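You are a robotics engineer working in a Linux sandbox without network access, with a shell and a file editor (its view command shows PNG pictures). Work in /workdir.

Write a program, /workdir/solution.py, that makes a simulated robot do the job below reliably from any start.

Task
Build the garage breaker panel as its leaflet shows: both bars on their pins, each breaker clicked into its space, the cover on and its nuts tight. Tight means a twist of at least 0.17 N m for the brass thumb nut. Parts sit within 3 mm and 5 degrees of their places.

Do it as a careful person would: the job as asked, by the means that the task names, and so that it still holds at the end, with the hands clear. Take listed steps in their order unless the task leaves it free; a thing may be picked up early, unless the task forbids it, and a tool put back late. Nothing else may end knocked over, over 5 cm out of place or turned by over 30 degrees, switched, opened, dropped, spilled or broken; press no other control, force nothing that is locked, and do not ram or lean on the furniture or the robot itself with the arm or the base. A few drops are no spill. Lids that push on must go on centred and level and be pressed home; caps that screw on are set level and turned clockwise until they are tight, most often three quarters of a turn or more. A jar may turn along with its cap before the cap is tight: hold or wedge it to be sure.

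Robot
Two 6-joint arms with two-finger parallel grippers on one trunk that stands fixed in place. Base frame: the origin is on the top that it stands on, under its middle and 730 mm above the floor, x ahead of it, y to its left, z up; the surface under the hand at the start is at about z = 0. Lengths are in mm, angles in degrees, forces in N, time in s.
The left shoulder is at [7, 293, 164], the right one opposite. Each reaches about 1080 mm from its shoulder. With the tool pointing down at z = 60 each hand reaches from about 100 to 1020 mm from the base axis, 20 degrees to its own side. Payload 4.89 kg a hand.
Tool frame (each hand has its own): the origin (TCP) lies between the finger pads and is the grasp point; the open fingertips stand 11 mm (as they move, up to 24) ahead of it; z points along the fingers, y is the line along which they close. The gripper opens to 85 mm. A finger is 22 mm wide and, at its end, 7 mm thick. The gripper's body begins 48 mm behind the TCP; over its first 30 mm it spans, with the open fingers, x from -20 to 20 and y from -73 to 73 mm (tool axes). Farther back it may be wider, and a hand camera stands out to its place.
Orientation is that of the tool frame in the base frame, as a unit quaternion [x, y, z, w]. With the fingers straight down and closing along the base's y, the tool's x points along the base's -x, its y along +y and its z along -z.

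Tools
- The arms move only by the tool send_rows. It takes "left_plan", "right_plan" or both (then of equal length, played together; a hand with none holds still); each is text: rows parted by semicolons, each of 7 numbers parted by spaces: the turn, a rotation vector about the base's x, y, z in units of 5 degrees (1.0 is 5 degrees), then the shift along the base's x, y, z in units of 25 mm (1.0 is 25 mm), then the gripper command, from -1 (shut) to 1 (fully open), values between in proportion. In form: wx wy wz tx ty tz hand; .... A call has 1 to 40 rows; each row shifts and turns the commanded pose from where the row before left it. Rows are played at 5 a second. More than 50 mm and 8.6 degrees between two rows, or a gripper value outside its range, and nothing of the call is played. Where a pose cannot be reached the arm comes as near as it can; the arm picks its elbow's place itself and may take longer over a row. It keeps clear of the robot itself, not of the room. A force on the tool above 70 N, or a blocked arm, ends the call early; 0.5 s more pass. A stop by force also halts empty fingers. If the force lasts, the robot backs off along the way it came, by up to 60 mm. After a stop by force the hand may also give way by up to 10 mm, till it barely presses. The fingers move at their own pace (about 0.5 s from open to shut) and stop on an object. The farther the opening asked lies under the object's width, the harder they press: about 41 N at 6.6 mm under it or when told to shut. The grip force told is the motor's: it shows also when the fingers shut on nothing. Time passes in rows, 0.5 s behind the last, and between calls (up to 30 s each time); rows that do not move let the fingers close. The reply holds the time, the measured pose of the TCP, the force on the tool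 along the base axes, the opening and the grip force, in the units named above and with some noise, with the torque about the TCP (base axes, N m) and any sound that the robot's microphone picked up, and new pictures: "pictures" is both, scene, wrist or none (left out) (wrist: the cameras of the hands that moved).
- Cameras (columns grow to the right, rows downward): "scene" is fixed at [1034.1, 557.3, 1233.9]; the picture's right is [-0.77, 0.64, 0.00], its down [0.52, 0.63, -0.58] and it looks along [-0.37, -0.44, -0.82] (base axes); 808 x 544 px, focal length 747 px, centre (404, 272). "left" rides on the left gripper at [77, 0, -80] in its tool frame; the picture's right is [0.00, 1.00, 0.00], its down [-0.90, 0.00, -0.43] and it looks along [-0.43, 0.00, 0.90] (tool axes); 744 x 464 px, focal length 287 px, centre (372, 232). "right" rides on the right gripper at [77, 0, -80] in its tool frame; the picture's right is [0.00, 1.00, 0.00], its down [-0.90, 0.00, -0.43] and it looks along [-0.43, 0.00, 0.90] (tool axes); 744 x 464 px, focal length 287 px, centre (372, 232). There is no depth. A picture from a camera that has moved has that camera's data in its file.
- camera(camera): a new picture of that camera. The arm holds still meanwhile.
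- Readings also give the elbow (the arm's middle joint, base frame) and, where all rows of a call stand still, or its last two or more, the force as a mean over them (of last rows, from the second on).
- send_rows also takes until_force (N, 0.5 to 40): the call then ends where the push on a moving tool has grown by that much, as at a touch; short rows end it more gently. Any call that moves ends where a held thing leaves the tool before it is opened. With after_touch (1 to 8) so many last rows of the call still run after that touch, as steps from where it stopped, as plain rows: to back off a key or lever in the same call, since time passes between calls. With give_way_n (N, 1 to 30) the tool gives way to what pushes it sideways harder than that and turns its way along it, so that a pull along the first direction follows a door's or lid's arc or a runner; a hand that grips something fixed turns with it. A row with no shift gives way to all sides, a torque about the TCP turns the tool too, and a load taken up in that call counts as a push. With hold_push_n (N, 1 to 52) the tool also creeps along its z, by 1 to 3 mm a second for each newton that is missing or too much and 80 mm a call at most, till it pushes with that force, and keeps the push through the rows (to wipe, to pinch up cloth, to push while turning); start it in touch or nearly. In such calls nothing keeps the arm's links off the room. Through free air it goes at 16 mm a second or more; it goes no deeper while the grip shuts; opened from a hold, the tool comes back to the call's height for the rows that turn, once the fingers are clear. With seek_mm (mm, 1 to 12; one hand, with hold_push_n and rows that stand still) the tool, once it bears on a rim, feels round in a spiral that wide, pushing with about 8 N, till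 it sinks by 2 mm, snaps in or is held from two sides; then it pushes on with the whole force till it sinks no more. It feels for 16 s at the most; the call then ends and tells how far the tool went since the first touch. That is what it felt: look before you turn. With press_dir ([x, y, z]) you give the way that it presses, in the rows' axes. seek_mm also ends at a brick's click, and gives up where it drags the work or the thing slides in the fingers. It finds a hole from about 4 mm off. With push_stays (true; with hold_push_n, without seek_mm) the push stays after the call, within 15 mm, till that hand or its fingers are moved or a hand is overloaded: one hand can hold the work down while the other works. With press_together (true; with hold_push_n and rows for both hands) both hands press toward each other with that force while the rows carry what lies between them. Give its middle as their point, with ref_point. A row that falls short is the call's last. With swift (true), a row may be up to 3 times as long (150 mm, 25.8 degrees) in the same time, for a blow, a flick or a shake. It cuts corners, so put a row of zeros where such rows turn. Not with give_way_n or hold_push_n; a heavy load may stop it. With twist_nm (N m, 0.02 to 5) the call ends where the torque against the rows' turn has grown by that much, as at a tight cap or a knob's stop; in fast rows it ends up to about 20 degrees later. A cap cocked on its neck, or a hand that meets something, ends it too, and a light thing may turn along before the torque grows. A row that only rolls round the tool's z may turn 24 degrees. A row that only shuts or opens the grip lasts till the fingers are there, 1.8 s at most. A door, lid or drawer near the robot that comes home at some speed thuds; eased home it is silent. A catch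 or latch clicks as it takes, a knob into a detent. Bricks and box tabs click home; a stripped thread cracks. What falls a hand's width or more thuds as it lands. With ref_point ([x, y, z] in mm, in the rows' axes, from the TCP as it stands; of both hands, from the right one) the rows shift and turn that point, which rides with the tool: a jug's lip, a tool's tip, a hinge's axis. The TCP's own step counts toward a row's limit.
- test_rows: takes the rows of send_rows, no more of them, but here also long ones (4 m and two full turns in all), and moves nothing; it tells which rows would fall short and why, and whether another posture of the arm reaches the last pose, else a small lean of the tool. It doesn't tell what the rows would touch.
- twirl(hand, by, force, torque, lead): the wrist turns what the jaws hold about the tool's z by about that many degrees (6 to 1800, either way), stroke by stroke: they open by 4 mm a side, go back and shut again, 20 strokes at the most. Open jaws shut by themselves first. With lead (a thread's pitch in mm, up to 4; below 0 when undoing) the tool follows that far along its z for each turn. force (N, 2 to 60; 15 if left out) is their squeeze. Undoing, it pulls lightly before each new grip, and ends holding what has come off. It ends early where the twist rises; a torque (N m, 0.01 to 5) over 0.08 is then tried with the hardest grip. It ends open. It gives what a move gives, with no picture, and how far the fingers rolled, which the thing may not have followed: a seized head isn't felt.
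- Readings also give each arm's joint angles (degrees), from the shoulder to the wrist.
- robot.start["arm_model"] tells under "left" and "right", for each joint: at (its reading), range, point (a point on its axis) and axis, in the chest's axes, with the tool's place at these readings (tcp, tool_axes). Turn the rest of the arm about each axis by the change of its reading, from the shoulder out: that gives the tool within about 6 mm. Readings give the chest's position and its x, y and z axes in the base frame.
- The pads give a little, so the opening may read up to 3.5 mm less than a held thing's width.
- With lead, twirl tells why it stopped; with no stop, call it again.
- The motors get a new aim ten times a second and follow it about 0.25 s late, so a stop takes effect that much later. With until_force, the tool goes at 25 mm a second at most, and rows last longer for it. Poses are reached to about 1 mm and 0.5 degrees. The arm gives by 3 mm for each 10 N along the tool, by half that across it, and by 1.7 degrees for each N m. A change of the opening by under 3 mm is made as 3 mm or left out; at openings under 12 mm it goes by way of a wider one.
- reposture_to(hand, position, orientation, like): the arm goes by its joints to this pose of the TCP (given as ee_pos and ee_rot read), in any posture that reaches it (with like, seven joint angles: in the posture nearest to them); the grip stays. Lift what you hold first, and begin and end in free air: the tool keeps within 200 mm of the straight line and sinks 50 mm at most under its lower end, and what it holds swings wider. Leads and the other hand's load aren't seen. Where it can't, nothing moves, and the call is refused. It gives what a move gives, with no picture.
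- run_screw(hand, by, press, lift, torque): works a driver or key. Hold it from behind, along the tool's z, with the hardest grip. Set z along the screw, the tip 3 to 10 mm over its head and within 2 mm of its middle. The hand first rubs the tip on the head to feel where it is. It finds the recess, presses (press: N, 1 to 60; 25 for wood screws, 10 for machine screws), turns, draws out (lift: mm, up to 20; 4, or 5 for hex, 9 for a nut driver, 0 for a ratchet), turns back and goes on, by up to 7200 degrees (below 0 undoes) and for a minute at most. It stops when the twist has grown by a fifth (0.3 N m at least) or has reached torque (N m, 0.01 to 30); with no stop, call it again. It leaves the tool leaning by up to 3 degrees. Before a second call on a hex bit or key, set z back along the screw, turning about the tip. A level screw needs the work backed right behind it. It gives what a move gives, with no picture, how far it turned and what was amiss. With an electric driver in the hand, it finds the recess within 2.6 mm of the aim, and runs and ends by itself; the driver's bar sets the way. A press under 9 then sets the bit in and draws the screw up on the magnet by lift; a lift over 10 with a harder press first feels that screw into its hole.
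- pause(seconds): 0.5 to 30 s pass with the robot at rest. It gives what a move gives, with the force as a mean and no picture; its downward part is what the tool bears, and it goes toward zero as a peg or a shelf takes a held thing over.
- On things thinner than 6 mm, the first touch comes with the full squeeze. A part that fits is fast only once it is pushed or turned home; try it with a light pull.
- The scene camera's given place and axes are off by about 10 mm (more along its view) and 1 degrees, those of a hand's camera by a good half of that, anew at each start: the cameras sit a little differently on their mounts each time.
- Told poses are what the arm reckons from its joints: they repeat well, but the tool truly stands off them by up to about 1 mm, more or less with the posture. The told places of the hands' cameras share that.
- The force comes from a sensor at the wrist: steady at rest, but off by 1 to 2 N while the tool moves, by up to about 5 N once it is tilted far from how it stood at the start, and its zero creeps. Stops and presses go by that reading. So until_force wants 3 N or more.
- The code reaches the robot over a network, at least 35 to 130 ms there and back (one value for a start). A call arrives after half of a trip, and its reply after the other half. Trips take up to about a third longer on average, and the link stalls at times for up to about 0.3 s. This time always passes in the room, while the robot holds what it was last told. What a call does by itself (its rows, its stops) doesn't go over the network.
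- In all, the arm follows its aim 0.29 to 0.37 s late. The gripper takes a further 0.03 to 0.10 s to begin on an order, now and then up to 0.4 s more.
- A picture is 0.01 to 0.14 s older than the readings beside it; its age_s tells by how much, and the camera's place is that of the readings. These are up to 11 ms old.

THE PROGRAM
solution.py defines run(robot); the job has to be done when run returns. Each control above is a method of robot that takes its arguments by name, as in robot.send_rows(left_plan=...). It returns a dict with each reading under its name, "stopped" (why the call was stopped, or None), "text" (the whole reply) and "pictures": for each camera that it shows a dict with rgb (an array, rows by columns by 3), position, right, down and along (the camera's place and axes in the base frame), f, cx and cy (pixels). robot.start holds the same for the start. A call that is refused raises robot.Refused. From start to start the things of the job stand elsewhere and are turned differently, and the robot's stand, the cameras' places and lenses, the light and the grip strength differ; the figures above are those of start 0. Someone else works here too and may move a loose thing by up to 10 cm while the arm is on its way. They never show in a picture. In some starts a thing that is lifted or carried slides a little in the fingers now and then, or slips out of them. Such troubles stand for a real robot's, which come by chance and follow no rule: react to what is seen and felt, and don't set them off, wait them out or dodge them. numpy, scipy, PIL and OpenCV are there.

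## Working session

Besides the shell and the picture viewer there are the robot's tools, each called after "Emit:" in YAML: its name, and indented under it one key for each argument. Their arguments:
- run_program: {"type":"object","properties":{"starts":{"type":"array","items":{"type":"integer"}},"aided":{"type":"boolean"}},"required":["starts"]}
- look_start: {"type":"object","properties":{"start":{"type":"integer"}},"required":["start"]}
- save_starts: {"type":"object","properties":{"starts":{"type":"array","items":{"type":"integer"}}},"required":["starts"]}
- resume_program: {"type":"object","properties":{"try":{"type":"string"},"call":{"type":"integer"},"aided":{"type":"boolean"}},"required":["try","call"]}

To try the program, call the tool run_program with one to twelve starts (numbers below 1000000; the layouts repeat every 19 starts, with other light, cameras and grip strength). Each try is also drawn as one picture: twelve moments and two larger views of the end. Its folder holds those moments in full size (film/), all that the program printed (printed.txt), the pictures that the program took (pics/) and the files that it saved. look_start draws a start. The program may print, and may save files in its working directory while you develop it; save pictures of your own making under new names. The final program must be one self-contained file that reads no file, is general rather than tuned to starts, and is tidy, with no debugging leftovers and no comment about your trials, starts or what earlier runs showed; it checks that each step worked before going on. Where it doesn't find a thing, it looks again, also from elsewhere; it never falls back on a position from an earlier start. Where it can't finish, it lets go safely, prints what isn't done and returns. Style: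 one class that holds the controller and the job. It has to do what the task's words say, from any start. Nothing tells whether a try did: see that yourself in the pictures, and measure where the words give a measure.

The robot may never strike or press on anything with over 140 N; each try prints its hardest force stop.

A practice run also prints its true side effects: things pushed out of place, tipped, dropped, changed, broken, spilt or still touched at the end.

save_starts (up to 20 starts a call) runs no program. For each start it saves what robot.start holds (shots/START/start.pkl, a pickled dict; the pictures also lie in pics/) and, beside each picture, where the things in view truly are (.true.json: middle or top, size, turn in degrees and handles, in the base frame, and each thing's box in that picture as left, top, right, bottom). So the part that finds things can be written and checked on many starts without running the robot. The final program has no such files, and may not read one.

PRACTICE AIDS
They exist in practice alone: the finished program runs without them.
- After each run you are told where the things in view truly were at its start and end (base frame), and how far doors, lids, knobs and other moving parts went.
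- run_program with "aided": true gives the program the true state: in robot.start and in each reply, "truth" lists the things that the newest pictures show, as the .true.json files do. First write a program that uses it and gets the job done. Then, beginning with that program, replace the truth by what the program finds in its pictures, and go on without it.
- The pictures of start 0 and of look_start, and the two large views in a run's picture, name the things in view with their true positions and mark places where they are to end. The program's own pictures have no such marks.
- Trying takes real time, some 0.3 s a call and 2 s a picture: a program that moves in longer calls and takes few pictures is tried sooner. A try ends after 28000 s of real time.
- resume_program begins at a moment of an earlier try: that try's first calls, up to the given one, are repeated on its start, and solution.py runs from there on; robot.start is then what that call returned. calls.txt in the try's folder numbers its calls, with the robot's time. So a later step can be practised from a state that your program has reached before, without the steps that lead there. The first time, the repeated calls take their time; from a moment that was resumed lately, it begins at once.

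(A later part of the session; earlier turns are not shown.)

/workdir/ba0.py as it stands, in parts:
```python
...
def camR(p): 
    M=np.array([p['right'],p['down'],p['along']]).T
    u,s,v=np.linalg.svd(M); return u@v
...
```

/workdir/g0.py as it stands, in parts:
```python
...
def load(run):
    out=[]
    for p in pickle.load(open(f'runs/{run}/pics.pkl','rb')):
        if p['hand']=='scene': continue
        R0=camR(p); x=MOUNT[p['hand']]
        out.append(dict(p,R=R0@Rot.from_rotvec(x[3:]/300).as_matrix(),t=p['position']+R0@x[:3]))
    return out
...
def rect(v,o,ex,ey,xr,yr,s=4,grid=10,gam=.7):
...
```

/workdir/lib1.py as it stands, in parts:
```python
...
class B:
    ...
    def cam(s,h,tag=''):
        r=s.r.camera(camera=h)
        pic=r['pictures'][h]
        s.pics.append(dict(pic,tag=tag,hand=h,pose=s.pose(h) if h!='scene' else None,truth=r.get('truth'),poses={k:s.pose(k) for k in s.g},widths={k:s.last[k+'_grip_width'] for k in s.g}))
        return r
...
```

View /workdir/v/a.png

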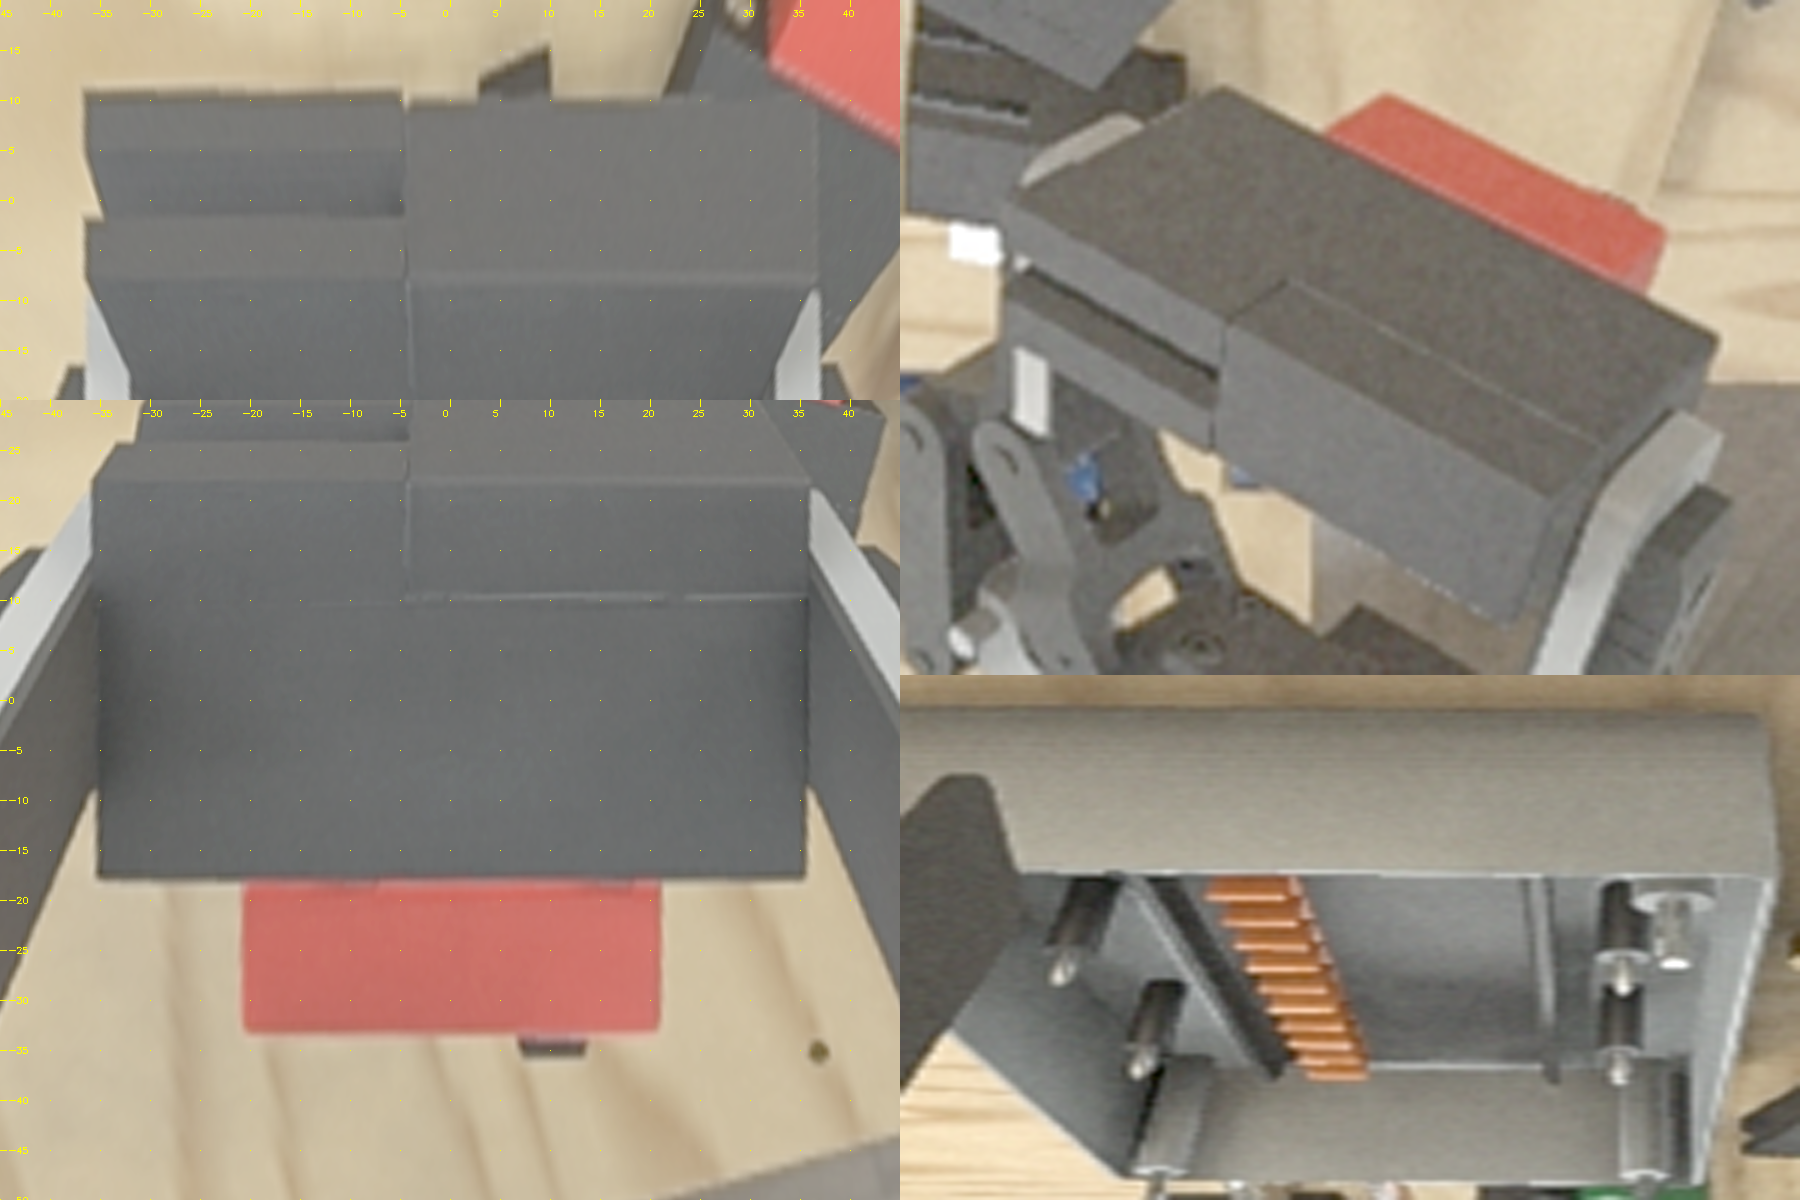

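```bash
cd /workdir
python3 - <<'E'
from g0 import *
def top(v,z,s=.28):
    xs=np.arange(-50,1050,1/s); ys=np.arange(-900,800,1/s)
    X=np.stack([xs[:,None]+0*ys,ys[None,:]+0*xs[:,None],0*xs[:,None]+0*ys+z],-1)
    c=(X-v['position'])@camR(v); u=(c[...,:2]/np.maximum(c[...,2:],1)*v['f']+[v['cx'],v['cy']]).astype(np.float32)
    return cv2.remap(v['rgb'],u[...,0],u[...,1],cv2.INTER_AREA)[:,:,::-1].copy()
ims=[]
for i in range(19):
    S=pickle.load(open(f'shots/{i}/start.pkl','rb'))['pictures']
    im=top(S['scene'],145); r=top(S['right'],145); 
    for y in (-600,-500,500): cv2.line(im,(int((y+900)*.28),0),(int((y+900)*.28),400),(0,255,255))
    for x in (200,400,600): cv2.line(im,(0,int((x+50)*.28)),(120,int((x+50)*.28)),(0,255,255))
    cv2.putText(im,str(i),(5,300),0,.8,(0,255,0),2); ims.append(im); print(i,S['scene']['f'],end='; ')
ims.append(ims[0]*0)
cv2.imwrite('v/a.png',np.vstack([np.hstack(ims[4*k:4*k+4]) for k in range(5)]))
E
```

```text
0 747.3; 1 583.7; 2 653.2; 3 691.7; 4 747.3; 5 747.3; 6 717.4; 7 747.3; 8 747.3; 9 747.3; 10 747.3; 11 747.3; 12 522.8; 13 747.3; 14 629.5; 15 747.3; 16 649.7; 17 744.0; 18 625.2; 
```

View /workdir/v/a.png

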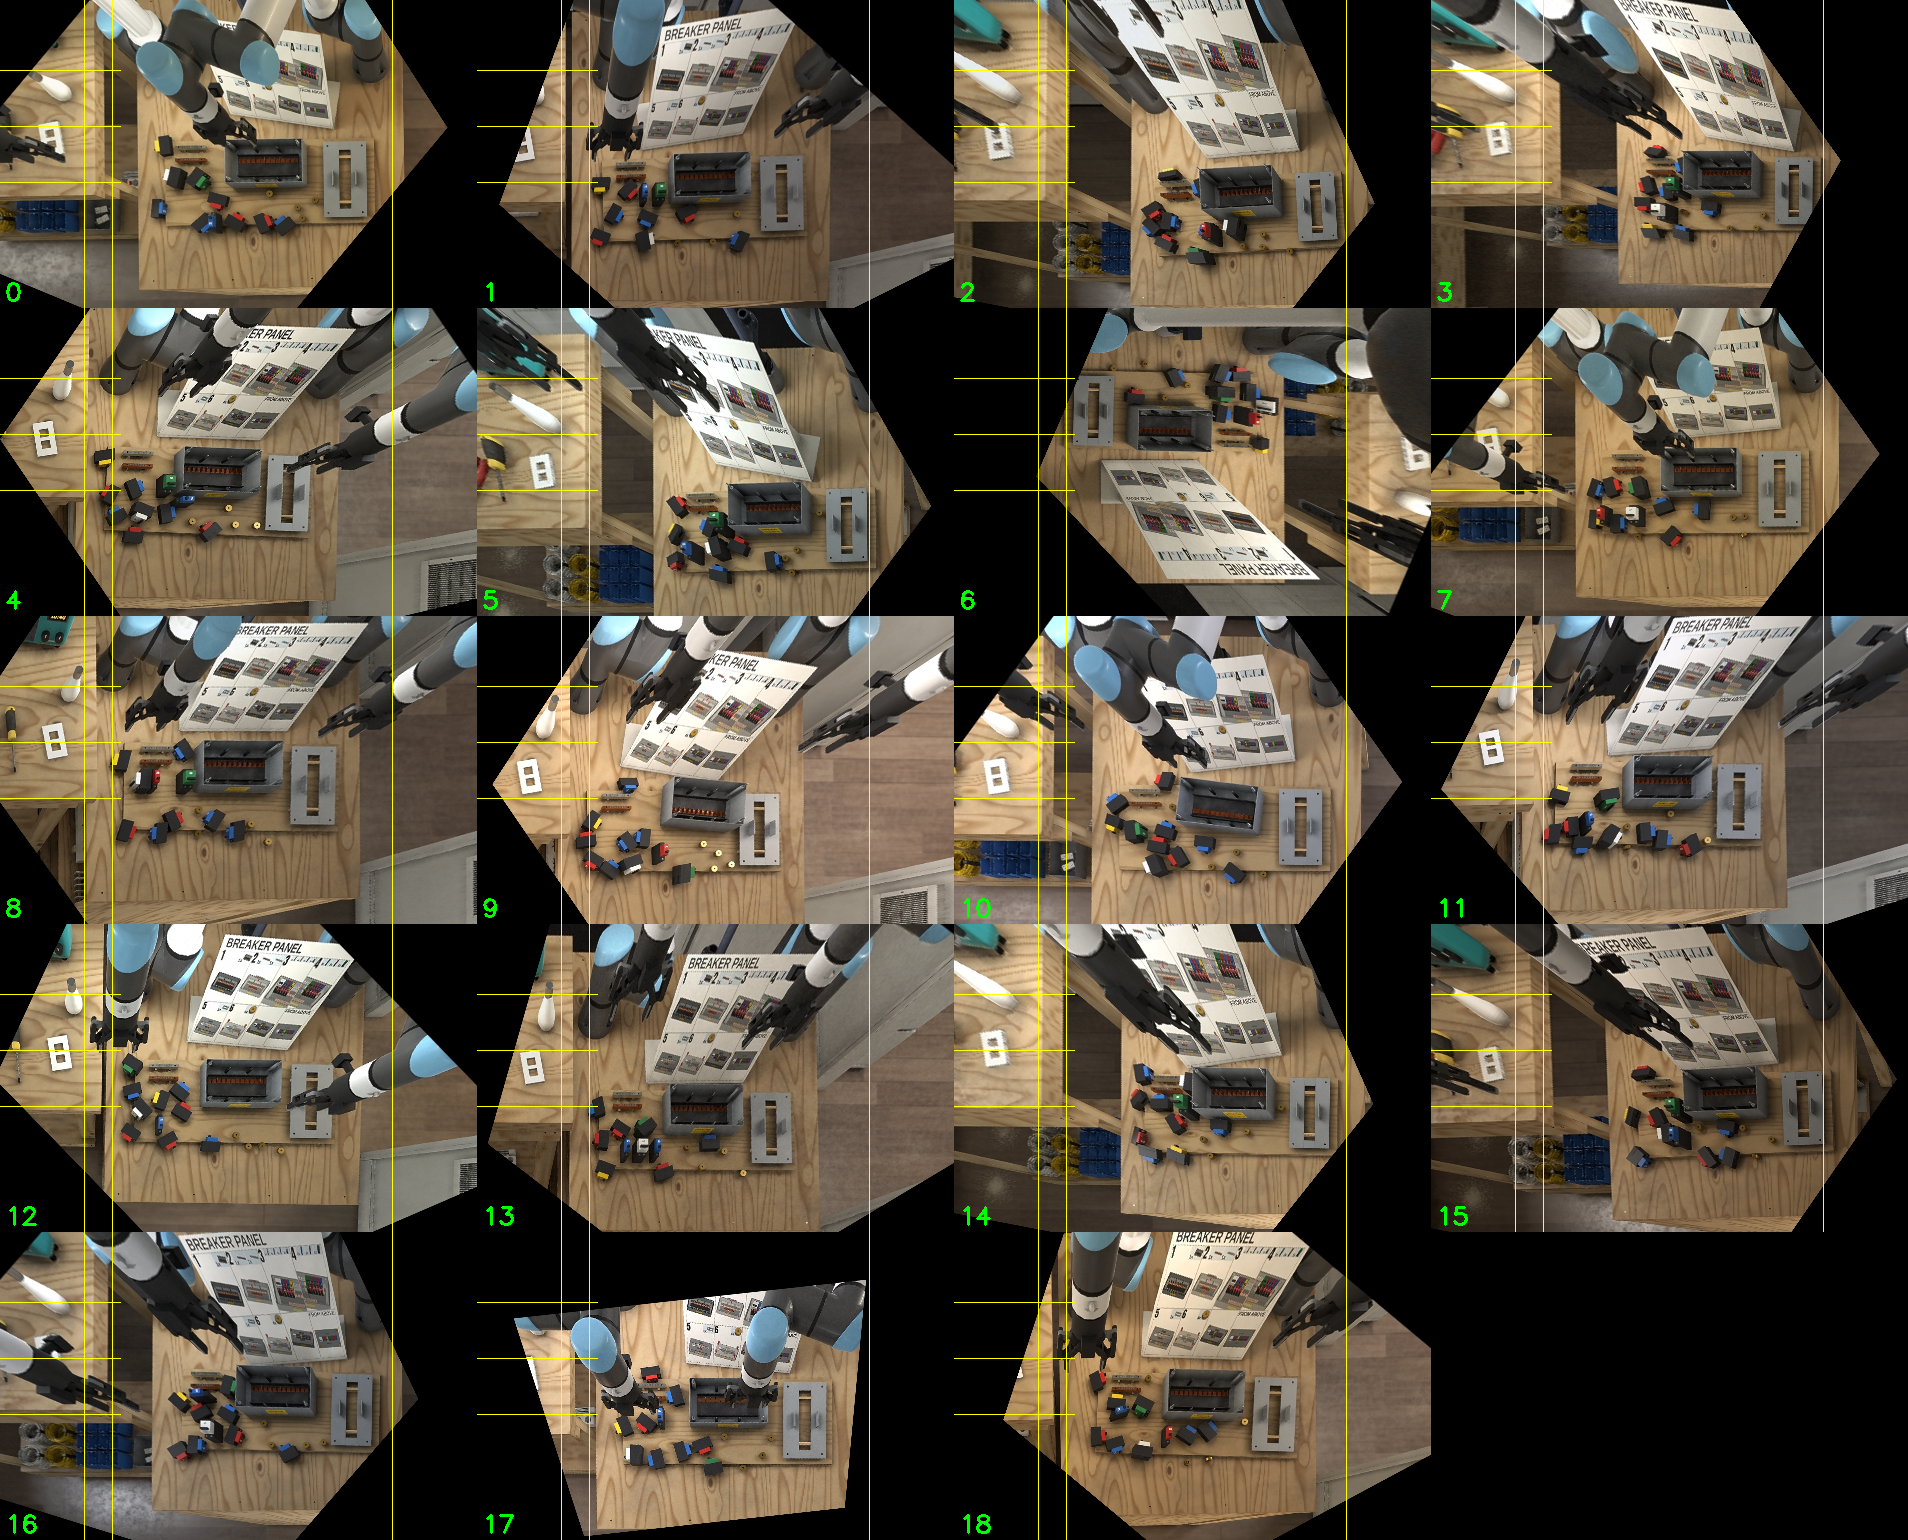

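```bash
cd /workdir
python3 - <<'E'
import pickle,numpy as np
np.set_printoptions(linewidth=200,suppress=True,precision=2)
for i in (0,4,6,9,13):
    s=pickle.load(open(f'shots/{i}/start.pkl','rb'))
    for h in ('left','right'):
        m=s['arm_model'][h]; P=np.array(m['point']); a=np.array(m['axis'][1]); t=np.array(m['tcp'])
        fl=lambda v: np.linalg.norm(v-a*(a@v))
        print(i,h,P[0],np.array([fl(P[3]-P[1]),fl(P[4]-P[3]),fl(P[6]-P[5]),np.linalg.norm(t-P[6])]),(P[1:]-P[0])@a,(P[6]-P[5])@np.array(m['axis'][5]))
E
python3 - <<'E'
from g0 import *
V=load('006_start0')
ims=[]
for k in (0,2,5):
    v=V[k]; p,R=v['pose']
    ims.append(rect(v,p+R@[11,0,0],R[:,1],R[:,2],(-10,80),(-50,30),7,5,.5))
v=V[10]; p,R=v['poses']['right']
b=[rect(v,p+R@[11,0,0],R[:,1],R[:,2],(-90,90),(-150,30),5,10,.5),rect(v,p+R@[77,0,0],R[:,1],R[:,2],(-90,90),(-150,30),5,10,.5)]
b=np.hstack(b); a=np.hstack(ims)
cv2.imwrite('v/a.png',np.vstack([a[:,:1800],b[:,:1800]]))
E
```

```text
0 left [ 60. 420.   0.] [425.04 391.97 141.39 142.1 ] [-137.95 -137.95   -7.03   -6.96 -133.97 -133.95] 100.02424999999995
0 right [  60. -420.    0.] [424.99 392.06 141.41 142.  ] [138.02 138.02   7.02   6.96 133.99 134.03] -99.97540000000006
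4 left [ 60. 420.   0.] [425.05 392.05 141.43 142.1 ] [-138.01 -138.01   -7.01   -7.07 -133.99 -134.09] 99.99907999999996
4 right [  60. -420.    0.] [425.02 391.98 141.39 142.  ] [138.05 138.05   6.98   6.99 134.06 134.09] -99.93281000000006
6 left [ 60. 420.   0.] [425.06 392.01 141.4  142.1 ] [-137.99 -137.99   -7.02   -6.98 -134.03 -134.04] 99.98525
6 right [  60. -420.    0.] [425.   391.94 141.39 142.1 ] [137.94 137.94   7.02   6.95 134.01 133.99] -99.95635999999999
9 left [ 60. 420.   0.] [425.04 391.95 141.42 142.  ] [-138.01 -138.01   -6.97   -7.02 -133.98 -134.03] 99.9984
9 right [  60. -420.    0.] [425.05 391.98 141.42 142.  ] [137.95 137.95   6.99   7.03 134.03 133.98] -99.98257000000002
13 left [ 60. 420.   0.] [425.06 392.07 141.31 142.1 ] [-138.01 -138.01   -7.01   -7.02 -134.   -134.04] 99.91819000000001
13 right [  60. -420.    0.] [425.07 392.02 141.42 142.1 ] [138.   138.     7.01   6.96 133.99 133.99] -100.03247000000002
```

View /workdir/v/a.png

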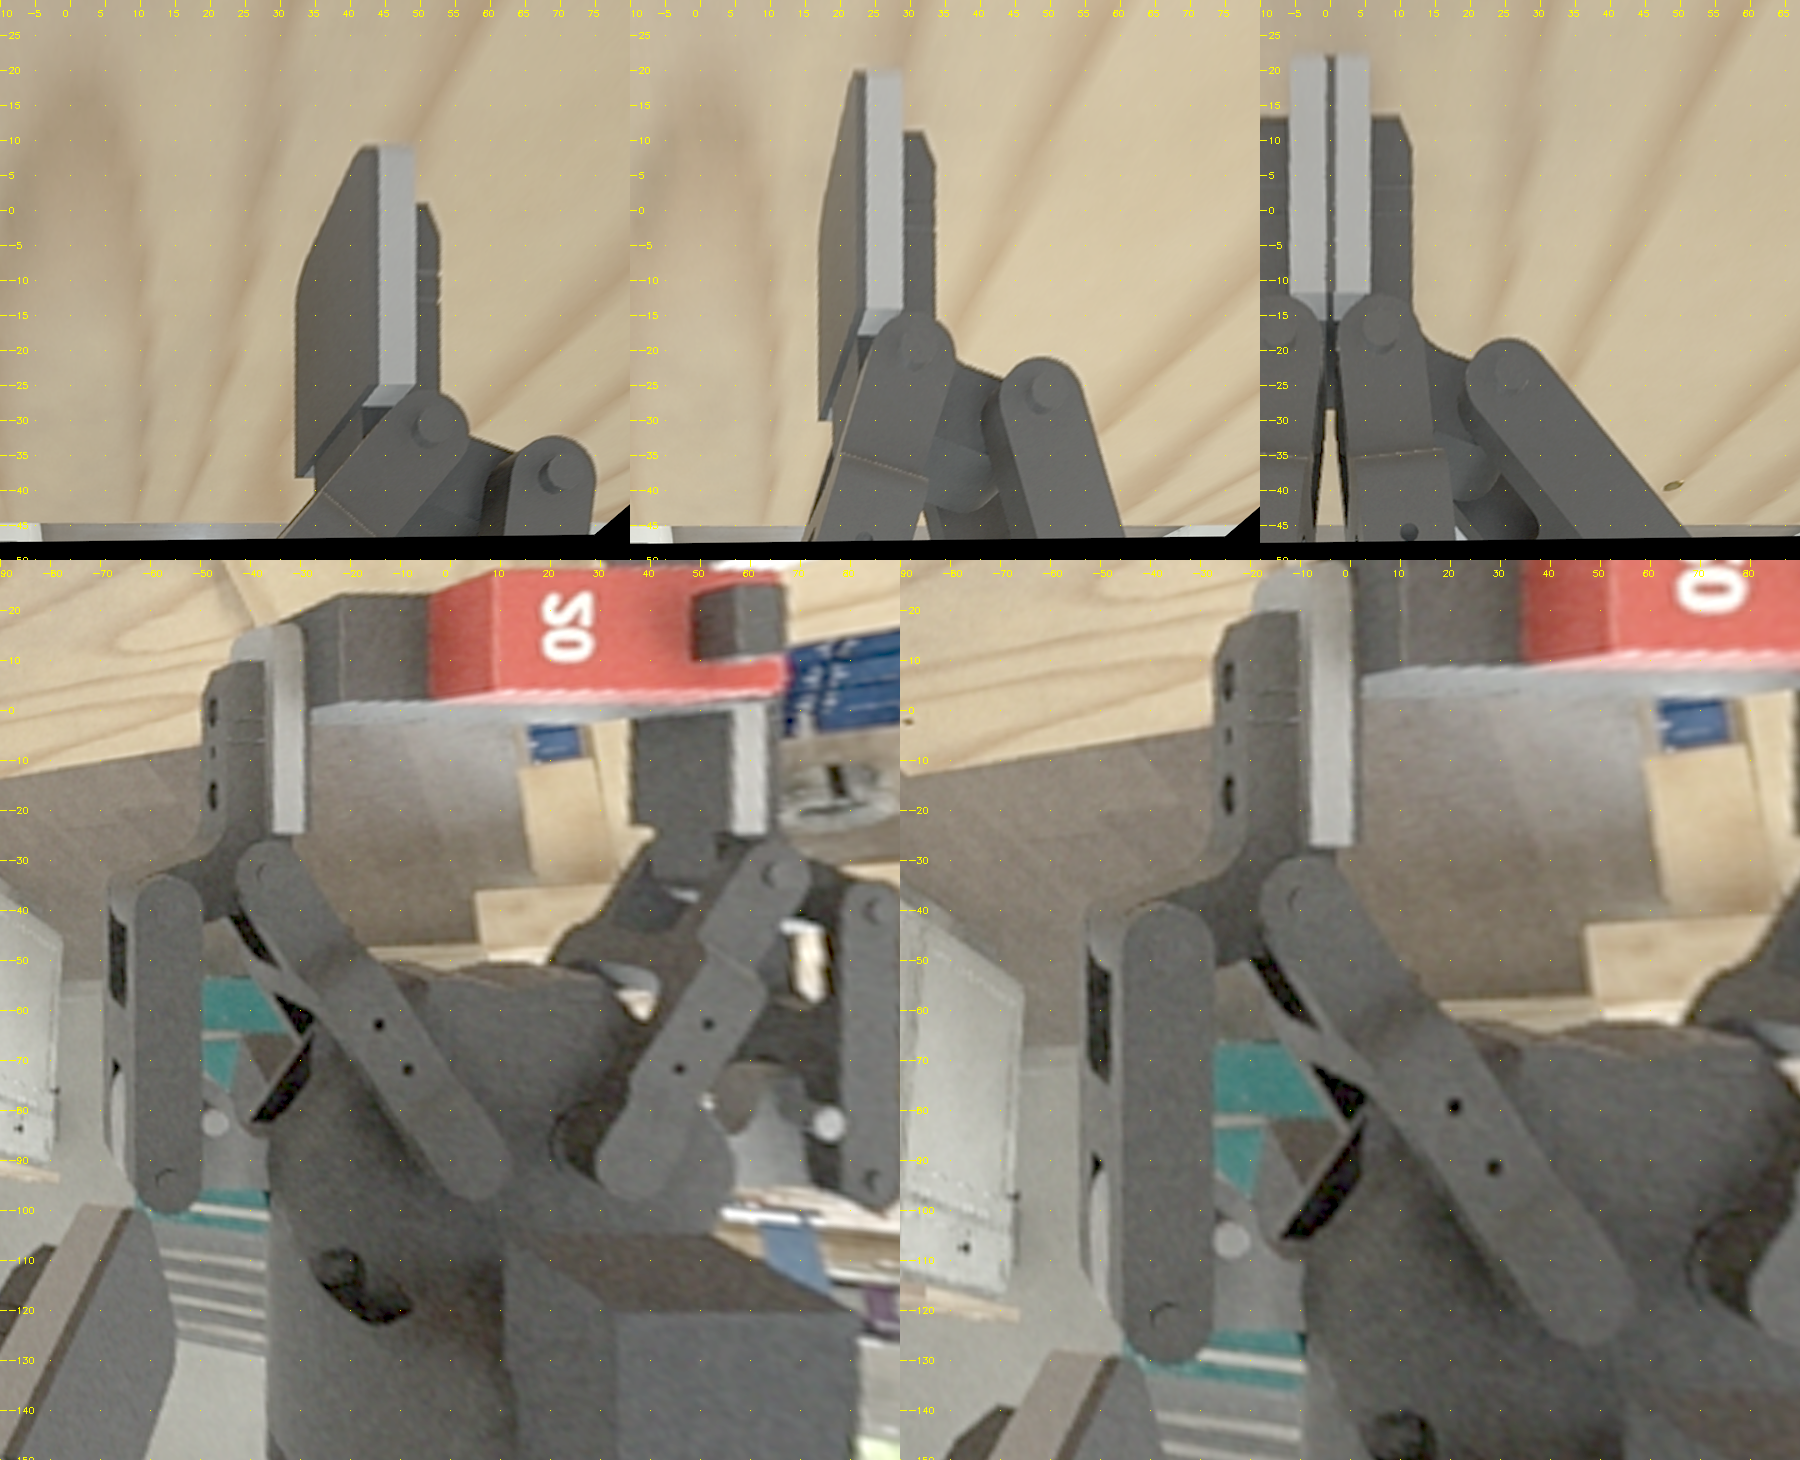

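```bash
cd /workdir; mkdir -p src; cat > src/10_geom.py <<'E'
"""Builds the garage breaker panel of the leaflet: bars, breakers, cover, thumb nuts."""
import itertools
from types import SimpleNamespace

import cv2
import numpy as np
from scipy import ndimage
from scipy.spatial.transform import Rotation

HANDS = ("left", "right")
OTHER = {"left": "right", "right": "left"}
X, Y, Z = np.eye(3)


# ---------------------------------------------------------------- poses and boxes
# A pose is a 4 x 4 matrix in mm. A box is a row: centre (3), half sizes (3), axes (9).

def pose(position=(0, 0, 0), rotation=np.eye(3)):
    result = np.eye(4)
    result[:3, :3], result[:3, 3] = rotation, position
    return result


def shift(x=0.0, y=0.0, z=0.0):
    return pose((x, y, z))


def turn(axis, degrees):
    return pose(rotation=Rotation.from_rotvec(np.multiply(axis, degrees), degrees=True).as_matrix())


def unit(vectors):
    return vectors / np.maximum(np.linalg.norm(vectors, axis=-1, keepdims=True), 1e-9)


def frame(position, z, y):
    """The pose with this z axis whose y axis lies nearest to y."""
    z = unit(np.asarray(z, float))
    x = unit(np.cross(y, z))
    return pose(position, np.column_stack([x, np.cross(z, x), z]))


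def inverse(p):
    return pose(-p[:3, :3].T @ p[:3, 3], p[:3, :3].T)


def moved(p, points):
    return np.asarray(points, float) @ p[:3, :3].T + p[:3, 3]


def turned_about(p, point, axis, degrees):
    return pose(point) @ turn(axis, degrees) @ pose(-np.asarray(point)) @ p


def difference(a, b):
    """Shift (mm) and rotation vector (degrees) that lead from pose a to pose b."""
    return b[:3, 3] - a[:3, 3], Rotation.from_matrix(b[:3, :3] @ a[:3, :3].T).as_rotvec(degrees=True)


def distance(a, b):
    return tuple(float(np.linalg.norm(part)) for part in difference(a, b))


def line(a, b, step=48.0, angle=8.3):
    """Poses along the straight way from a to b, without a."""
    way, rotation = difference(a, b)
    count = int(max(1, np.ceil(np.linalg.norm(way) / step), np.ceil(np.linalg.norm(rotation) / angle)))
    return [pose(a[:3, 3] + way * k / count, turn(rotation, k / count)[:3, :3] @ a[:3, :3])
            for k in range(1, count + 1)]


def box(x0, x1, y0, y1, z0, z1):
    low, high = np.array([x0, y0, z0], float), np.array([x1, y1, z1], float)
    return np.r_[(low + high) / 2, abs(high - low) / 2, np.eye(3).ravel()]


def beam(a, b, radius, side):
    """The box round a link from a to b."""
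    axes = frame(a, b - a, side)[:3, :3]
    return np.r_[(a + b) / 2, radius, radius, np.linalg.norm(b - a) / 2, axes.ravel()]


def placed(p, boxes):
    axes = p[:3, :3] @ boxes[:, 6:].reshape(-1, 3, 3)
    return np.c_[moved(p, boxes[:, :3]), boxes[:, 3:6], axes.reshape(-1, 9)]


def gap(first, second, limit=60.0):
    """The least gap between two sets of boxes by separating axes; below 0 where they overlap."""
    if not len(first) or not len(second):
        return limit
    offset = first[:, None, :3] - second[None, :, :3]
    local = np.einsum("ijk,jkl->ijl", offset, second[:, 6:].reshape(-1, 3, 3))
    rough = (abs(local) - second[:, 3:6]).max(2) - np.linalg.norm(first[:, 3:6], axis=1)[:, None]
    i, j = np.nonzero(rough < limit)
    if not len(i):
        return limit
    a, b = (s[:, 6:].reshape(-1, 3, 3).transpose(0, 2, 1) for s in (first[i], second[j]))
    axes = np.concatenate([a, b, unit(np.cross(a[:, :, None], b[:, None]).reshape(-1, 9, 3) + 1e-7)], 1)
    apart = abs(axes @ offset[i, j][..., None])
    apart -= abs(axes @ a.transpose(0, 2, 1)) @ first[i, 3:6, None]
    apart -= abs(axes @ b.transpose(0, 2, 1)) @ second[j, 3:6, None]
    return min(limit, float(apart.max(1).min()))


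def hidden(eye, points, boxes, slack=0.6):
    """Which of the points have one of the boxes between them and the eye."""
    if not len(boxes) or not len(points):
        return np.zeros(len(points), bool)
    axes = boxes[:, 6:].reshape(-1, 3, 3)
    origin = np.einsum("bk,bkl->bl", eye - boxes[:, :3], axes)[:, None]
    rays = points - eye
    step = 1 / (rays @ axes + 1e-9)
    middle, half = -origin * step, abs((boxes[:, None, 3:6] - 0.05) * step)
    enter, leave = (middle - half).max(2), (middle + half).min(2)
    return ((enter < leave) & (leave > 0) & (enter < 1 - slack / np.linalg.norm(rays, axis=1))).any(0)


# ---------------------------------------------------------------- the robot's shape

DOWN = turn(Y, 180)
CAMERA_MOUNT = frame((77, 0, -80), (-0.4297, 0, 0.903), (-0.903, 0, -0.4297))
UPPER_ARM, FOREARM, WRIST_SIDE, WRIST_LINK, WRIST_TO_TCP = 425.0, 392.0, 134.0, 100.0, 242.0
JOINT_LOW = np.array([-165, -90, 12, -60, 22, -171.0])
JOINT_HIGH = np.array([165, 105, 158, 265, 158, 171.0])
OPEN = 85.0


def fingertip(width):
    """How far the fingertips stand ahead of the TCP at this opening."""
    return np.sqrt(57.1 ** 2 - (width / 2 - 4.9) ** 2) - 32.8


def gripper_boxes(width):
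    """Pads, their brackets, knuckles, links, body and camera in the tool frame."""
    tip, half = fingertip(width), width / 2
    boxes = []
    for wide, inner, outer, back, front in ((11, 0, 7, 37.5, 0), (7.5, 7, 13, 45, 4), (14, 0, 32, 60, 39)):
        boxes += [box(-wide, wide, s * (half + inner), s * (half + outer), tip - back, tip - front)
                  for s in (-1, 1)]
    reach = max(half + 32, 62)
    camera = placed(CAMERA_MOUNT, box(-24, 24, -24, 24, -28, 1)[None])[0]
    return np.array(boxes + [box(-20, 20, -reach, reach, -100, -45), box(-38, 38, -38, 38, -150, -78),
                             box(30, 75, -12, 12, -135, -100), camera])


def arm_forward(base, side, joints):
    """The tool's pose and the boxes of the arm's links; side is 1 for the right arm, else -1."""
    pan, lift, elbow, pitch, swing, roll = np.radians(joints)
    out = np.array([np.cos(pan), side * np.sin(pan), 0])
    across = np.cross(Z, out)
    inward = side * across

    def along(angle):
        return np.sin(angle) * out + np.cos(angle) * Z

    middle = base + UPPER_ARM * along(lift)
    end = middle + FOREARM * along(lift + elbow)
    link = along(lift + elbow - pitch + np.pi / 2)
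    first = end + WRIST_SIDE * inward
    wrist = first + WRIST_LINK * link
    z = np.sin(swing) * np.cross(across, link) + np.cos(swing) * inward
    x = -np.cos(roll) * link - side * np.sin(roll) * np.cross(z, link)
    tool = pose(wrist + WRIST_TO_TCP * z, np.column_stack([x, np.cross(z, x), z]))
    links = [beam(base + 138 * inward, middle + 138 * inward, 58, across),
             beam(middle - 55 * inward, middle + 205 * inward, 60, Z),
             beam(middle, end, 45, across), beam(end - 55 * inward, first, 44, link),
             beam(first - 58 * link, wrist, 44, across), beam(wrist - 58 * z, wrist + 100 * z, 44, link)]
    return tool, np.array(links)


def arm_inverse(base, side, tool):
    """The joint angles for a tool pose with the elbow up, or None where it is out of reach."""
    z = tool[:3, 2]
    wrist = tool[:3, 3] - WRIST_TO_TCP * z - base
    radius = np.hypot(wrist[0], wrist[1])
    if radius < WRIST_SIDE + 25:
        return None
    heading = np.arctan2(wrist[1], wrist[0]) - side * np.arcsin(WRIST_SIDE / radius)
    out = np.array([np.cos(heading), np.sin(heading), 0])
    across = np.cross(Z, out)
    link = unit(np.cross(z, across))
    ahead, up = (wrist - WRIST_LINK * link) @ out, (wrist - WRIST_LINK * link) @ Z
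    cosine = (ahead ** 2 + up ** 2 - UPPER_ARM ** 2 - FOREARM ** 2) / (2 * UPPER_ARM * FOREARM)
    if abs(cosine) > 1:
        return None
    elbow = np.arccos(cosine)
    lift = np.arctan2(ahead, up) - np.arctan2(FOREARM * np.sin(elbow), UPPER_ARM + FOREARM * cosine)
    pitch = lift + elbow + np.arctan2(link @ Z, link @ out)
    swing = np.arccos(np.clip(side * z @ across, -1, 1))
    roll = np.arctan2(-side * np.cross(z, link) @ tool[:3, 0], -link @ tool[:3, 0])
    joints = np.degrees([side * heading, lift, elbow, pitch, swing, roll])
    return joints if (joints > JOINT_LOW).all() and (joints < JOINT_HIGH).all() else None

E
python3 - <<'E'
exec(open('/workdir/src/10_geom.py').read())
np.set_printoptions(linewidth=200,suppress=True,precision=1)
def Rz(a): return turn(Z,a)
for side,p,R,q in ((-1,[393.3,18.1,299.2],Rz(-179)@turn(Y,-30)@DOWN,[28.5, 15.0, 78.1, 66.4, 75.7, -153.7]),(1,[700,-196.4,110],Rz(90)@turn(Y,-25)@DOWN,[-1.0, 28.6, 93.2, 121.6, 65.4, -91.0]),(1,[555.5,10,175.9],turn(Y,20)@DOWN,[26.0, 33.0, 69.7, 84.5, 81.3, 24.6])):
    base=np.array([60,-420*side,164.]); T=pose(p)@R
    j=arm_inverse(base,side,T); print(j,q,distance(arm_forward(base,side,j)[0],T))
print([round(fingertip(w),1) for w in (85,74,44,25,12,0)]); print(CAMERA_MOUNT.round(3))
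E
```

```text
[  28.6   14.9   78.2   66.4   75.7 -153.8] [28.5, 15.0, 78.1, 66.4, 75.7, -153.7] (1.2789769243681803e-13, 1.528171046754078e-14)
[ -1.1  28.7  93.1 121.3  65.  -91.3] [-1.0, 28.6, 93.2, 121.6, 65.4, -91.0] (2.604892696897332e-13, 1.6312023535837522e-14)
[25.9 32.9 69.9 84.6 81.4 24.5] [26.0, 33.0, 69.7, 84.5, 81.3, 24.6] (8.788928253162695e-14, 5.454073431061014e-15)
[np.float64(10.2), np.float64(14.4), np.float64(21.7), np.float64(23.8), np.float64(24.3), np.float64(24.1)]
[[  0.   -0.9  -0.4  77. ]
 [  1.    0.    0.    0. ]
 [  0.   -0.4   0.9 -80. ]
 [  0.    0.    0.    1. ]]
```

```bash
cd /workdir; cat > dev0.py <<'E'
import pickle,time
np.set_printoptions(linewidth=200,suppress=True,precision=2)
class D:
    def __init__(s,robot):
        s.r=robot; s.last=robot.start; s.w={h:85. for h in HANDS}; s.pics=[]
        s.w={h:(85. if s.last[h+'_grip_width']>84 else 0. if s.last[h+'_gripper_force']>10 else s.last[h+'_grip_width']) for h in HANDS}
        s.aim={h:s.tool(h) for h in HANDS}; s.arm={'left':(np.array([60,420,164.]),-1),'right':(np.array([60,-420,164.]),1)}
    def tool(s,h): return pose(s.last[h+'_ee_pos'],Rotation.from_quat(s.last[h+'_ee_rot']).as_matrix())
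    def say(s,h,tag=''):
        L=s.last; e=difference(s.aim[h],s.tool(h))
        extra=[l for l in L['text'].split('\n') if not l.startswith(('left_','right_','chest','clock','left joints','right joints'))]
        print(tag,h[0],s.tool(h)[:3,3],'err',e[0],e[1],'F',L[h+'_contact_force'],L[h+'_torque'],'w',L[h+'_grip_width'],L[h+'_gripper_force'],L['clock'],[x[:230] for x in extra])
    def play(s,h,path,w=None,still=0,say=False,**kw):
        if w is not None: s.w[h]=w
        rows=[]
        for T in list(path)+[path[-1]]*still:
            d,r=difference(s.aim[h],T); s.aim[h]=T
            rows.append(' '.join('%.5f'%v for v in [*(r/5),*(d/25),s.w[h]/42.5-1]))
        while rows:
            s.last=s.r.send_rows(**{h+'_plan':';'.join(rows[:40])},**kw); rows=rows[40:]
        off=distance(s.aim[h],s.tool(h))
        if say or s.last['stopped'] or off[0]>2: s.say(h,say or '')
        if s.last['stopped']: s.aim[h]=s.tool(h)
    def go(s,h,T=None,w=None,step=48,**kw):
        s.play(h,line(s.aim[h],s.aim[h] if T is None else T,step),w,**kw)
    def by(s,h,d,**kw): s.go(h,pose(d)@s.aim[h],**kw)
    def travel(s,h,T,w=None,**kw):
        a=arm_inverse(*s.arm[h],s.aim[h]); b=arm_inverse(*s.arm[h],T)
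        for n in range(1,200):
            path=[arm_forward(*s.arm[h],a+(b-a)*k/n)[0] for k in range(n+1)]
            if all(distance(p,q)[0]<48 and distance(p,q)[1]<8.3 for p,q in zip(path,path[1:])): break
        s.play(h,path[1:],w,**kw)
    def cam(s,h,tag=''):
        r=s.r.camera(camera=h); pic=r['pictures'][h]
        s.pics.append(dict(pic,tag=tag,hand=h,truth=r.get('truth'),tools={k:s.tool(k) for k in HANDS},widths={k:s.last[k+'_grip_width'] for k in HANDS}))
        return r
    def look(s,h,C,yaw,tilt,dist,roll=0,px=(0,-.2)):
        T=turn(Z,yaw)@turn(Y,tilt)@turn(X,roll)@DOWN@CAMERA_MOUNT
        T[:3,3]=np.array(C)-unit(T[:3,:3]@[px[0],px[1],1])*dist
        s.travel(h,T@inverse(CAMERA_MOUNT),still=2); return s.cam(h)
    def truth(s,r,*names):
        for t in r.get('truth') or []:
            if any(n in t['name'] for n in names): print('   truth',t['name'],t['centre'],t['yaw'],t['tilt'],t['foot_top_z'])
    def save(s): pickle.dump(s.pics,open('pics.pkl','wb'))
def at(x,y,z,yaw=0): return shift(x,y,z)@turn(Z,yaw)@DOWN
E
cat > /tmp/main.py <<'E'
def run(robot):
    b=D(robot); h='right'
    try:
        b.travel('left',at(500,450,380))
        b.look(h,[475,10,30],90,-25,170); b.look(h,[475,10,30],0,-25,170)
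        for x0,x1 in ((450,535),(400,415)):
            b.travel(h,at(x0,-295,150,90),30)
            b.go(h,at(x0,-295,19+2+24.2,90),step=20,still=1); b.go(h,w=0,say='bar grip')
            b.by(h,[0,0,100],step=25,still=2,say='lifted')
            b.travel(h,at(x1,10,120,90),still=2); b.cam(h,'bar')
            b.go(h,at(x1,10,90,90),step=15,still=2); b.cam(h,'bar')
            b.by(h,[0,0,-40],step=2,until_force=6,say='touch')
            for k in range(3): b.by(h,[0,0,-3],step=1.5,still=2,say='push')
            b.by(h,[0,0,9],say='unload'); b.go(h,w=18,say='open'); b.by(h,[0,0,70],step=15,still=2,say='up'); b.truth(b.cam(h),'bar')
        Bk=frame([606,-191.1,21.5],[np.cos(np.radians(-15.1)),np.sin(np.radians(-15.1)),0],[-np.sin(np.radians(15.1)),-np.cos(np.radians(15.1)),0])@shift(0,0,-21)
        print(Bk)
        G=frame([0,0,19],Bk[2,0]*-X,Y); 
        if (G[:3,0]@Z)>0: G=G@turn(Z,180)
        G=G@shift(0,0,9.5-3-14.4)
        b.travel(h,Bk@G@shift(0,0,-90),85); b.go(h,Bk@G,step=20,still=1); b.go(h,w=0,say='grip')
        b.by(h,[0,0,130],step=25)
        H=frame([680,0,170],[0,.7071,-.7071],[1,0,0])
        if H[2,0]>0: H=H@turn(Z,180)
        b.travel(h,H,still=2,say='H'); b.cam(h,'held'); print(b.last['right_joint angles'])
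        Bh=H@inverse(G)
        F=frame([2.5,0,42.5+21.7],-Z,Y)
        if (Bh@F)[2,0]>0: F=F@turn(Z,180)
        t='left'
        b.travel(t,Bh@F@shift(0,0,-70),58,still=2,say='pre'); b.cam(t,'pre'); print(b.last['left_joint angles'])
        b.go(t,Bh@F,step=12,still=2,say='in'); b.cam(t,'in'); b.cam('scene')
        b.go(t,w=0,say='take'); b.say(h)
        b.go(h,w=85,say='give'); b.go(h,b.aim[h]@shift(0,0,-60),step=20,say='back'); b.travel(h,at(550,-400,350))
        P=shift(475,10,12)@turn(Z,90)
        S=P@shift((3-5.5)*19.6,0,8)
        b.travel(t,shift(0,0,70)@S@F,still=2); b.cam(t,'over')
        b.go(t,shift(0,0,25)@S@F,step=15,still=2); b.cam(t,'over')
        b.by(t,[0,0,-30],step=2,until_force=4,say='touch')
        for k in range(8): b.by(t,[0,0,-3],step=1.5,still=2,say='push')
        b.go(t,b.tool(t),say='unload'); b.by(t,[0,0,4],step=2,still=2,say='pull');  b.by(t,[0,0,-4],step=2)
        b.go(t,w=54); b.by(t,[0,0,70],step=15,still=2); b.truth(b.cam(t),'red')
        b.look(t,[475,-39,50],0,-20,170)
        b.look(t,[475,-39,50],0,25,190)
    finally: b.save()
E
cat src/10_geom.py dev0.py /tmp/main.py > solution.py
```

```text
(no output)
```

Emit:
run_program:
  starts: [0]
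  aided: true

```text
start 0: the program ran to its end; ended at 125 s after 75 calls; force stops 0; side effects: none; picture: runs/007_start0/film.png
truly, at the start (base frame, mm): garage breaker panel middle [475.0, 10.0, 47.0], turned 90.0 degrees; neutral bar middle [400.0, -295.0, 26.0], turned 90.0 degrees; ground bar middle [450.0, -295.0, 26.0], turned 90.0 degrees; panel cover middle [535.0, 315.0, 34.0], turned 180.0 degrees; white double breaker middle [520.0, -359.0, 31.0], turned -113.0 degrees; blue breaker middle [638.0, -428.0, 18.0], turned -95.0 degrees; red breaker middle [701.0, -7.0, 21.0], turned -1.0 degrees; blue breaker middle [708.0, -247.0, 21.0], turned 1.0 degrees; yellow breaker middle [391.0, -410.0, 21.0], turned -90.0 degrees; green double breaker middle [535.0, -255.0, 31.0], turned 83.0 degrees; red breaker middle [692.0, -119.0, 21.0], turned 25.0 degrees; blue breaker middle [708.0, 66.0, 21.0], turned 0.0 degrees; red breaker middle [618.0, -194.0, 21.0], turned -24.0 degrees; blue breaker middle [704.0, -192.0, 45.0], turned -91.0 degrees; brass thumb nut middle [644.0, 124.0, 19.0], turned -121.0 degrees; brass thumb nut middle [588.0, 14.0, 19.0], turned -90.0 degrees
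truly, at the end (base frame, mm): garage breaker panel middle [475.0, 10.0, 47.0], turned 90.0 degrees; neutral bar middle [416.0, 9.0, 49.0], turned 90.0 degrees; ground bar middle [535.0, 10.0, 49.0], turned 90.0 degrees; panel cover middle [535.0, 315.0, 34.0], turned 180.0 degrees; white double breaker middle [521.0, -359.0, 31.0], turned -114.0 degrees; blue breaker middle [638.0, -428.0, 18.0], turned -95.0 degrees; red breaker middle [701.0, -7.0, 21.0], turned 0.0 degrees; blue breaker middle [708.0, -247.0, 21.0], turned 1.0 degrees; yellow breaker middle [391.0, -410.0, 21.0], turned -90.0 degrees; green double breaker middle [535.0, -255.0, 31.0], turned 83.0 degrees; red breaker middle [692.0, -120.0, 21.0], turned 26.0 degrees; blue breaker middle [708.0, 66.0, 21.0], turned 0.0 degrees; red breaker middle [475.0, -39.0, 55.0], turned 90.0 degrees; blue breaker middle [704.0, -192.0, 45.0], turned -91.0 degrees; brass thumb nut middle [644.0, 124.0, 19.0], turned -121.0 degrees; brass thumb nut middle [588.0, 14.0, 19.0], turned -90.0 degrees
0.1  0.09 0.22] F [-0.3, 1.6, 1.0] [-0.01, -0.11, 0.03] w 58.4 0.0 77.7 []
[2.8, 22.4, 0.0, 89.1, 114.6, 45.2, -85.7]
in l [679.5  35.7 197.9] err [-0.5  -0.08 -0.24] [ 0.1  -0.06  0.29] F [-0.2, 2.0, 1.5] [0.01, -0.11, 0.03] w 58.4 0.1 80.2 []
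take l [680.1  36.5 198. ] err [ 0.1   0.72 -0.14] [ 0.1  -0.06  0.29] F [1.7, 3.7, 3.3] [0.03, -0.11, 0.08] w 44.0 40.5 82.3 []
 r [679.6  -0.5 169.5] err [-0.4 -0.5 -0.5] [-0.1   0.39 -0.1 ] F [-1.6, -4.1, -3.8] [0.23, -0.04, -0.01] w 74.0 40.6 82.3 []
give r [680.2   0.4 170.7] err [0.2 0.4 0.7] [ 0.33 -0.04 -0.11] F [-0.1, -2.3, -0.7] [0.26, -0.06, -0.05] w 85.2 0.1 83.4 []
back r [680.1 -42.8 212.7] err [ 0.1  -0.37  0.27] [-0.03  0.17 -0.19] F [0.0, -2.0, -0.7] [0.25, -0.01, -0.04] w 85.2 0.0 85.0 []
touch l [475.3 -36.5  88.2] err [0.3 0.  9. ] [ 0. -0.  0.] F [-0.2, 0.8, 0.8] [-0.03, -0.01, -0.01] w 44.0 41.1 99.6 ["stopped in row 12 (left hand): the force on the tool changed by as much as was asked; the commanded pose now lies on the row's line, as far along as the tool got"]
push l [475.3 -36.6  88.1] err [ 0.  -0.1  2.9] [0.08 0.08 0.  ] F [-1.2, 2.2, 7.5] [0.01, 0.03, -0.03] w 44.0 40.7 101.1 []
push l [475.4 -36.9  88. ] err [ 0.1 -0.4  5.8] [ 0.32  0.   -0.08] F [-1.3, 4.4, 14.8] [0.2, 0.11, -0.1] w 44.0 40.1 102.7 []
push l [475.7 -37.   87.8] err [ 0.4 -0.5  8.6] [ 0.32  0.   -0.08] F [-2.5, 5.5, 21.3] [0.26, 0.2, -0.12] w 44.0 40.8 104.2 []
push l [475.7 -36.2  86.9] err [ 0.4  0.3 10.7] [ 0.08  0.24 -0.16] F [-3.8, 7.5, 26.4] [0.15, 0.27, -0.07] w 44.0 41.1 105.8 ['heard: snap']
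push l [475.8 -36.3  86.9] err [ 0.5  0.2 13.7] [ 0.08  0.24 -0.16] F [-5.3, 9.1, 33.2] [0.14, 0.36, -0.06] w 44.0 40.4 107.3 []
push l [475.8 -36.3  86.8] err [ 0.5  0.2 16.6] [0. 0. 0.] F [-7.3, 10.2, 40.0] [0.16, 0.24, -0.03] w 44.0 41.1 109.0 []
push l [475.8 -36.4  86.7] err [ 0.5  0.1 19.5] [-0.08 -0.08  0.  ] F [-8.8, 11.9, 46.5] [0.09, 0.26, 0.0] w 44.0 40.8 110.5 []
push l [475.9 -36.5  86.6] err [ 0.6  0.  22.4] [-0.08 -0.08  0.  ] F [-10.2, 12.3, 51.4] [0.18, 0.26, 0.0] w 44.0 40.2 112.1 []
unload l [475.9 -36.4  86.7] err [0.  0.1 0.1] [-0. -0.  0.] F [-0.5, 1.1, 0.9] [-0.1, -0.13, 0.01] w 44.0 40.9 113.0 []
pull l [475.9 -36.4  86.7] err [ 0.   0.1 -3.9] [-0. -0.  0.] F [0.9, 0.0, -6.0] [-0.12, -0.09, 0.0] w 44.0 40.8 114.6 []
   truth red breaker [701.0, -7.0, 21.0] 0.0 90 [12.0, 31.0]
   truth red breaker [692.0, -120.0, 21.0] 26.0 90 [12.0, 31.0]
   truth red breaker [475.0, -39.0, 55.0] 90.0 0 [22.0, 88.0]
```

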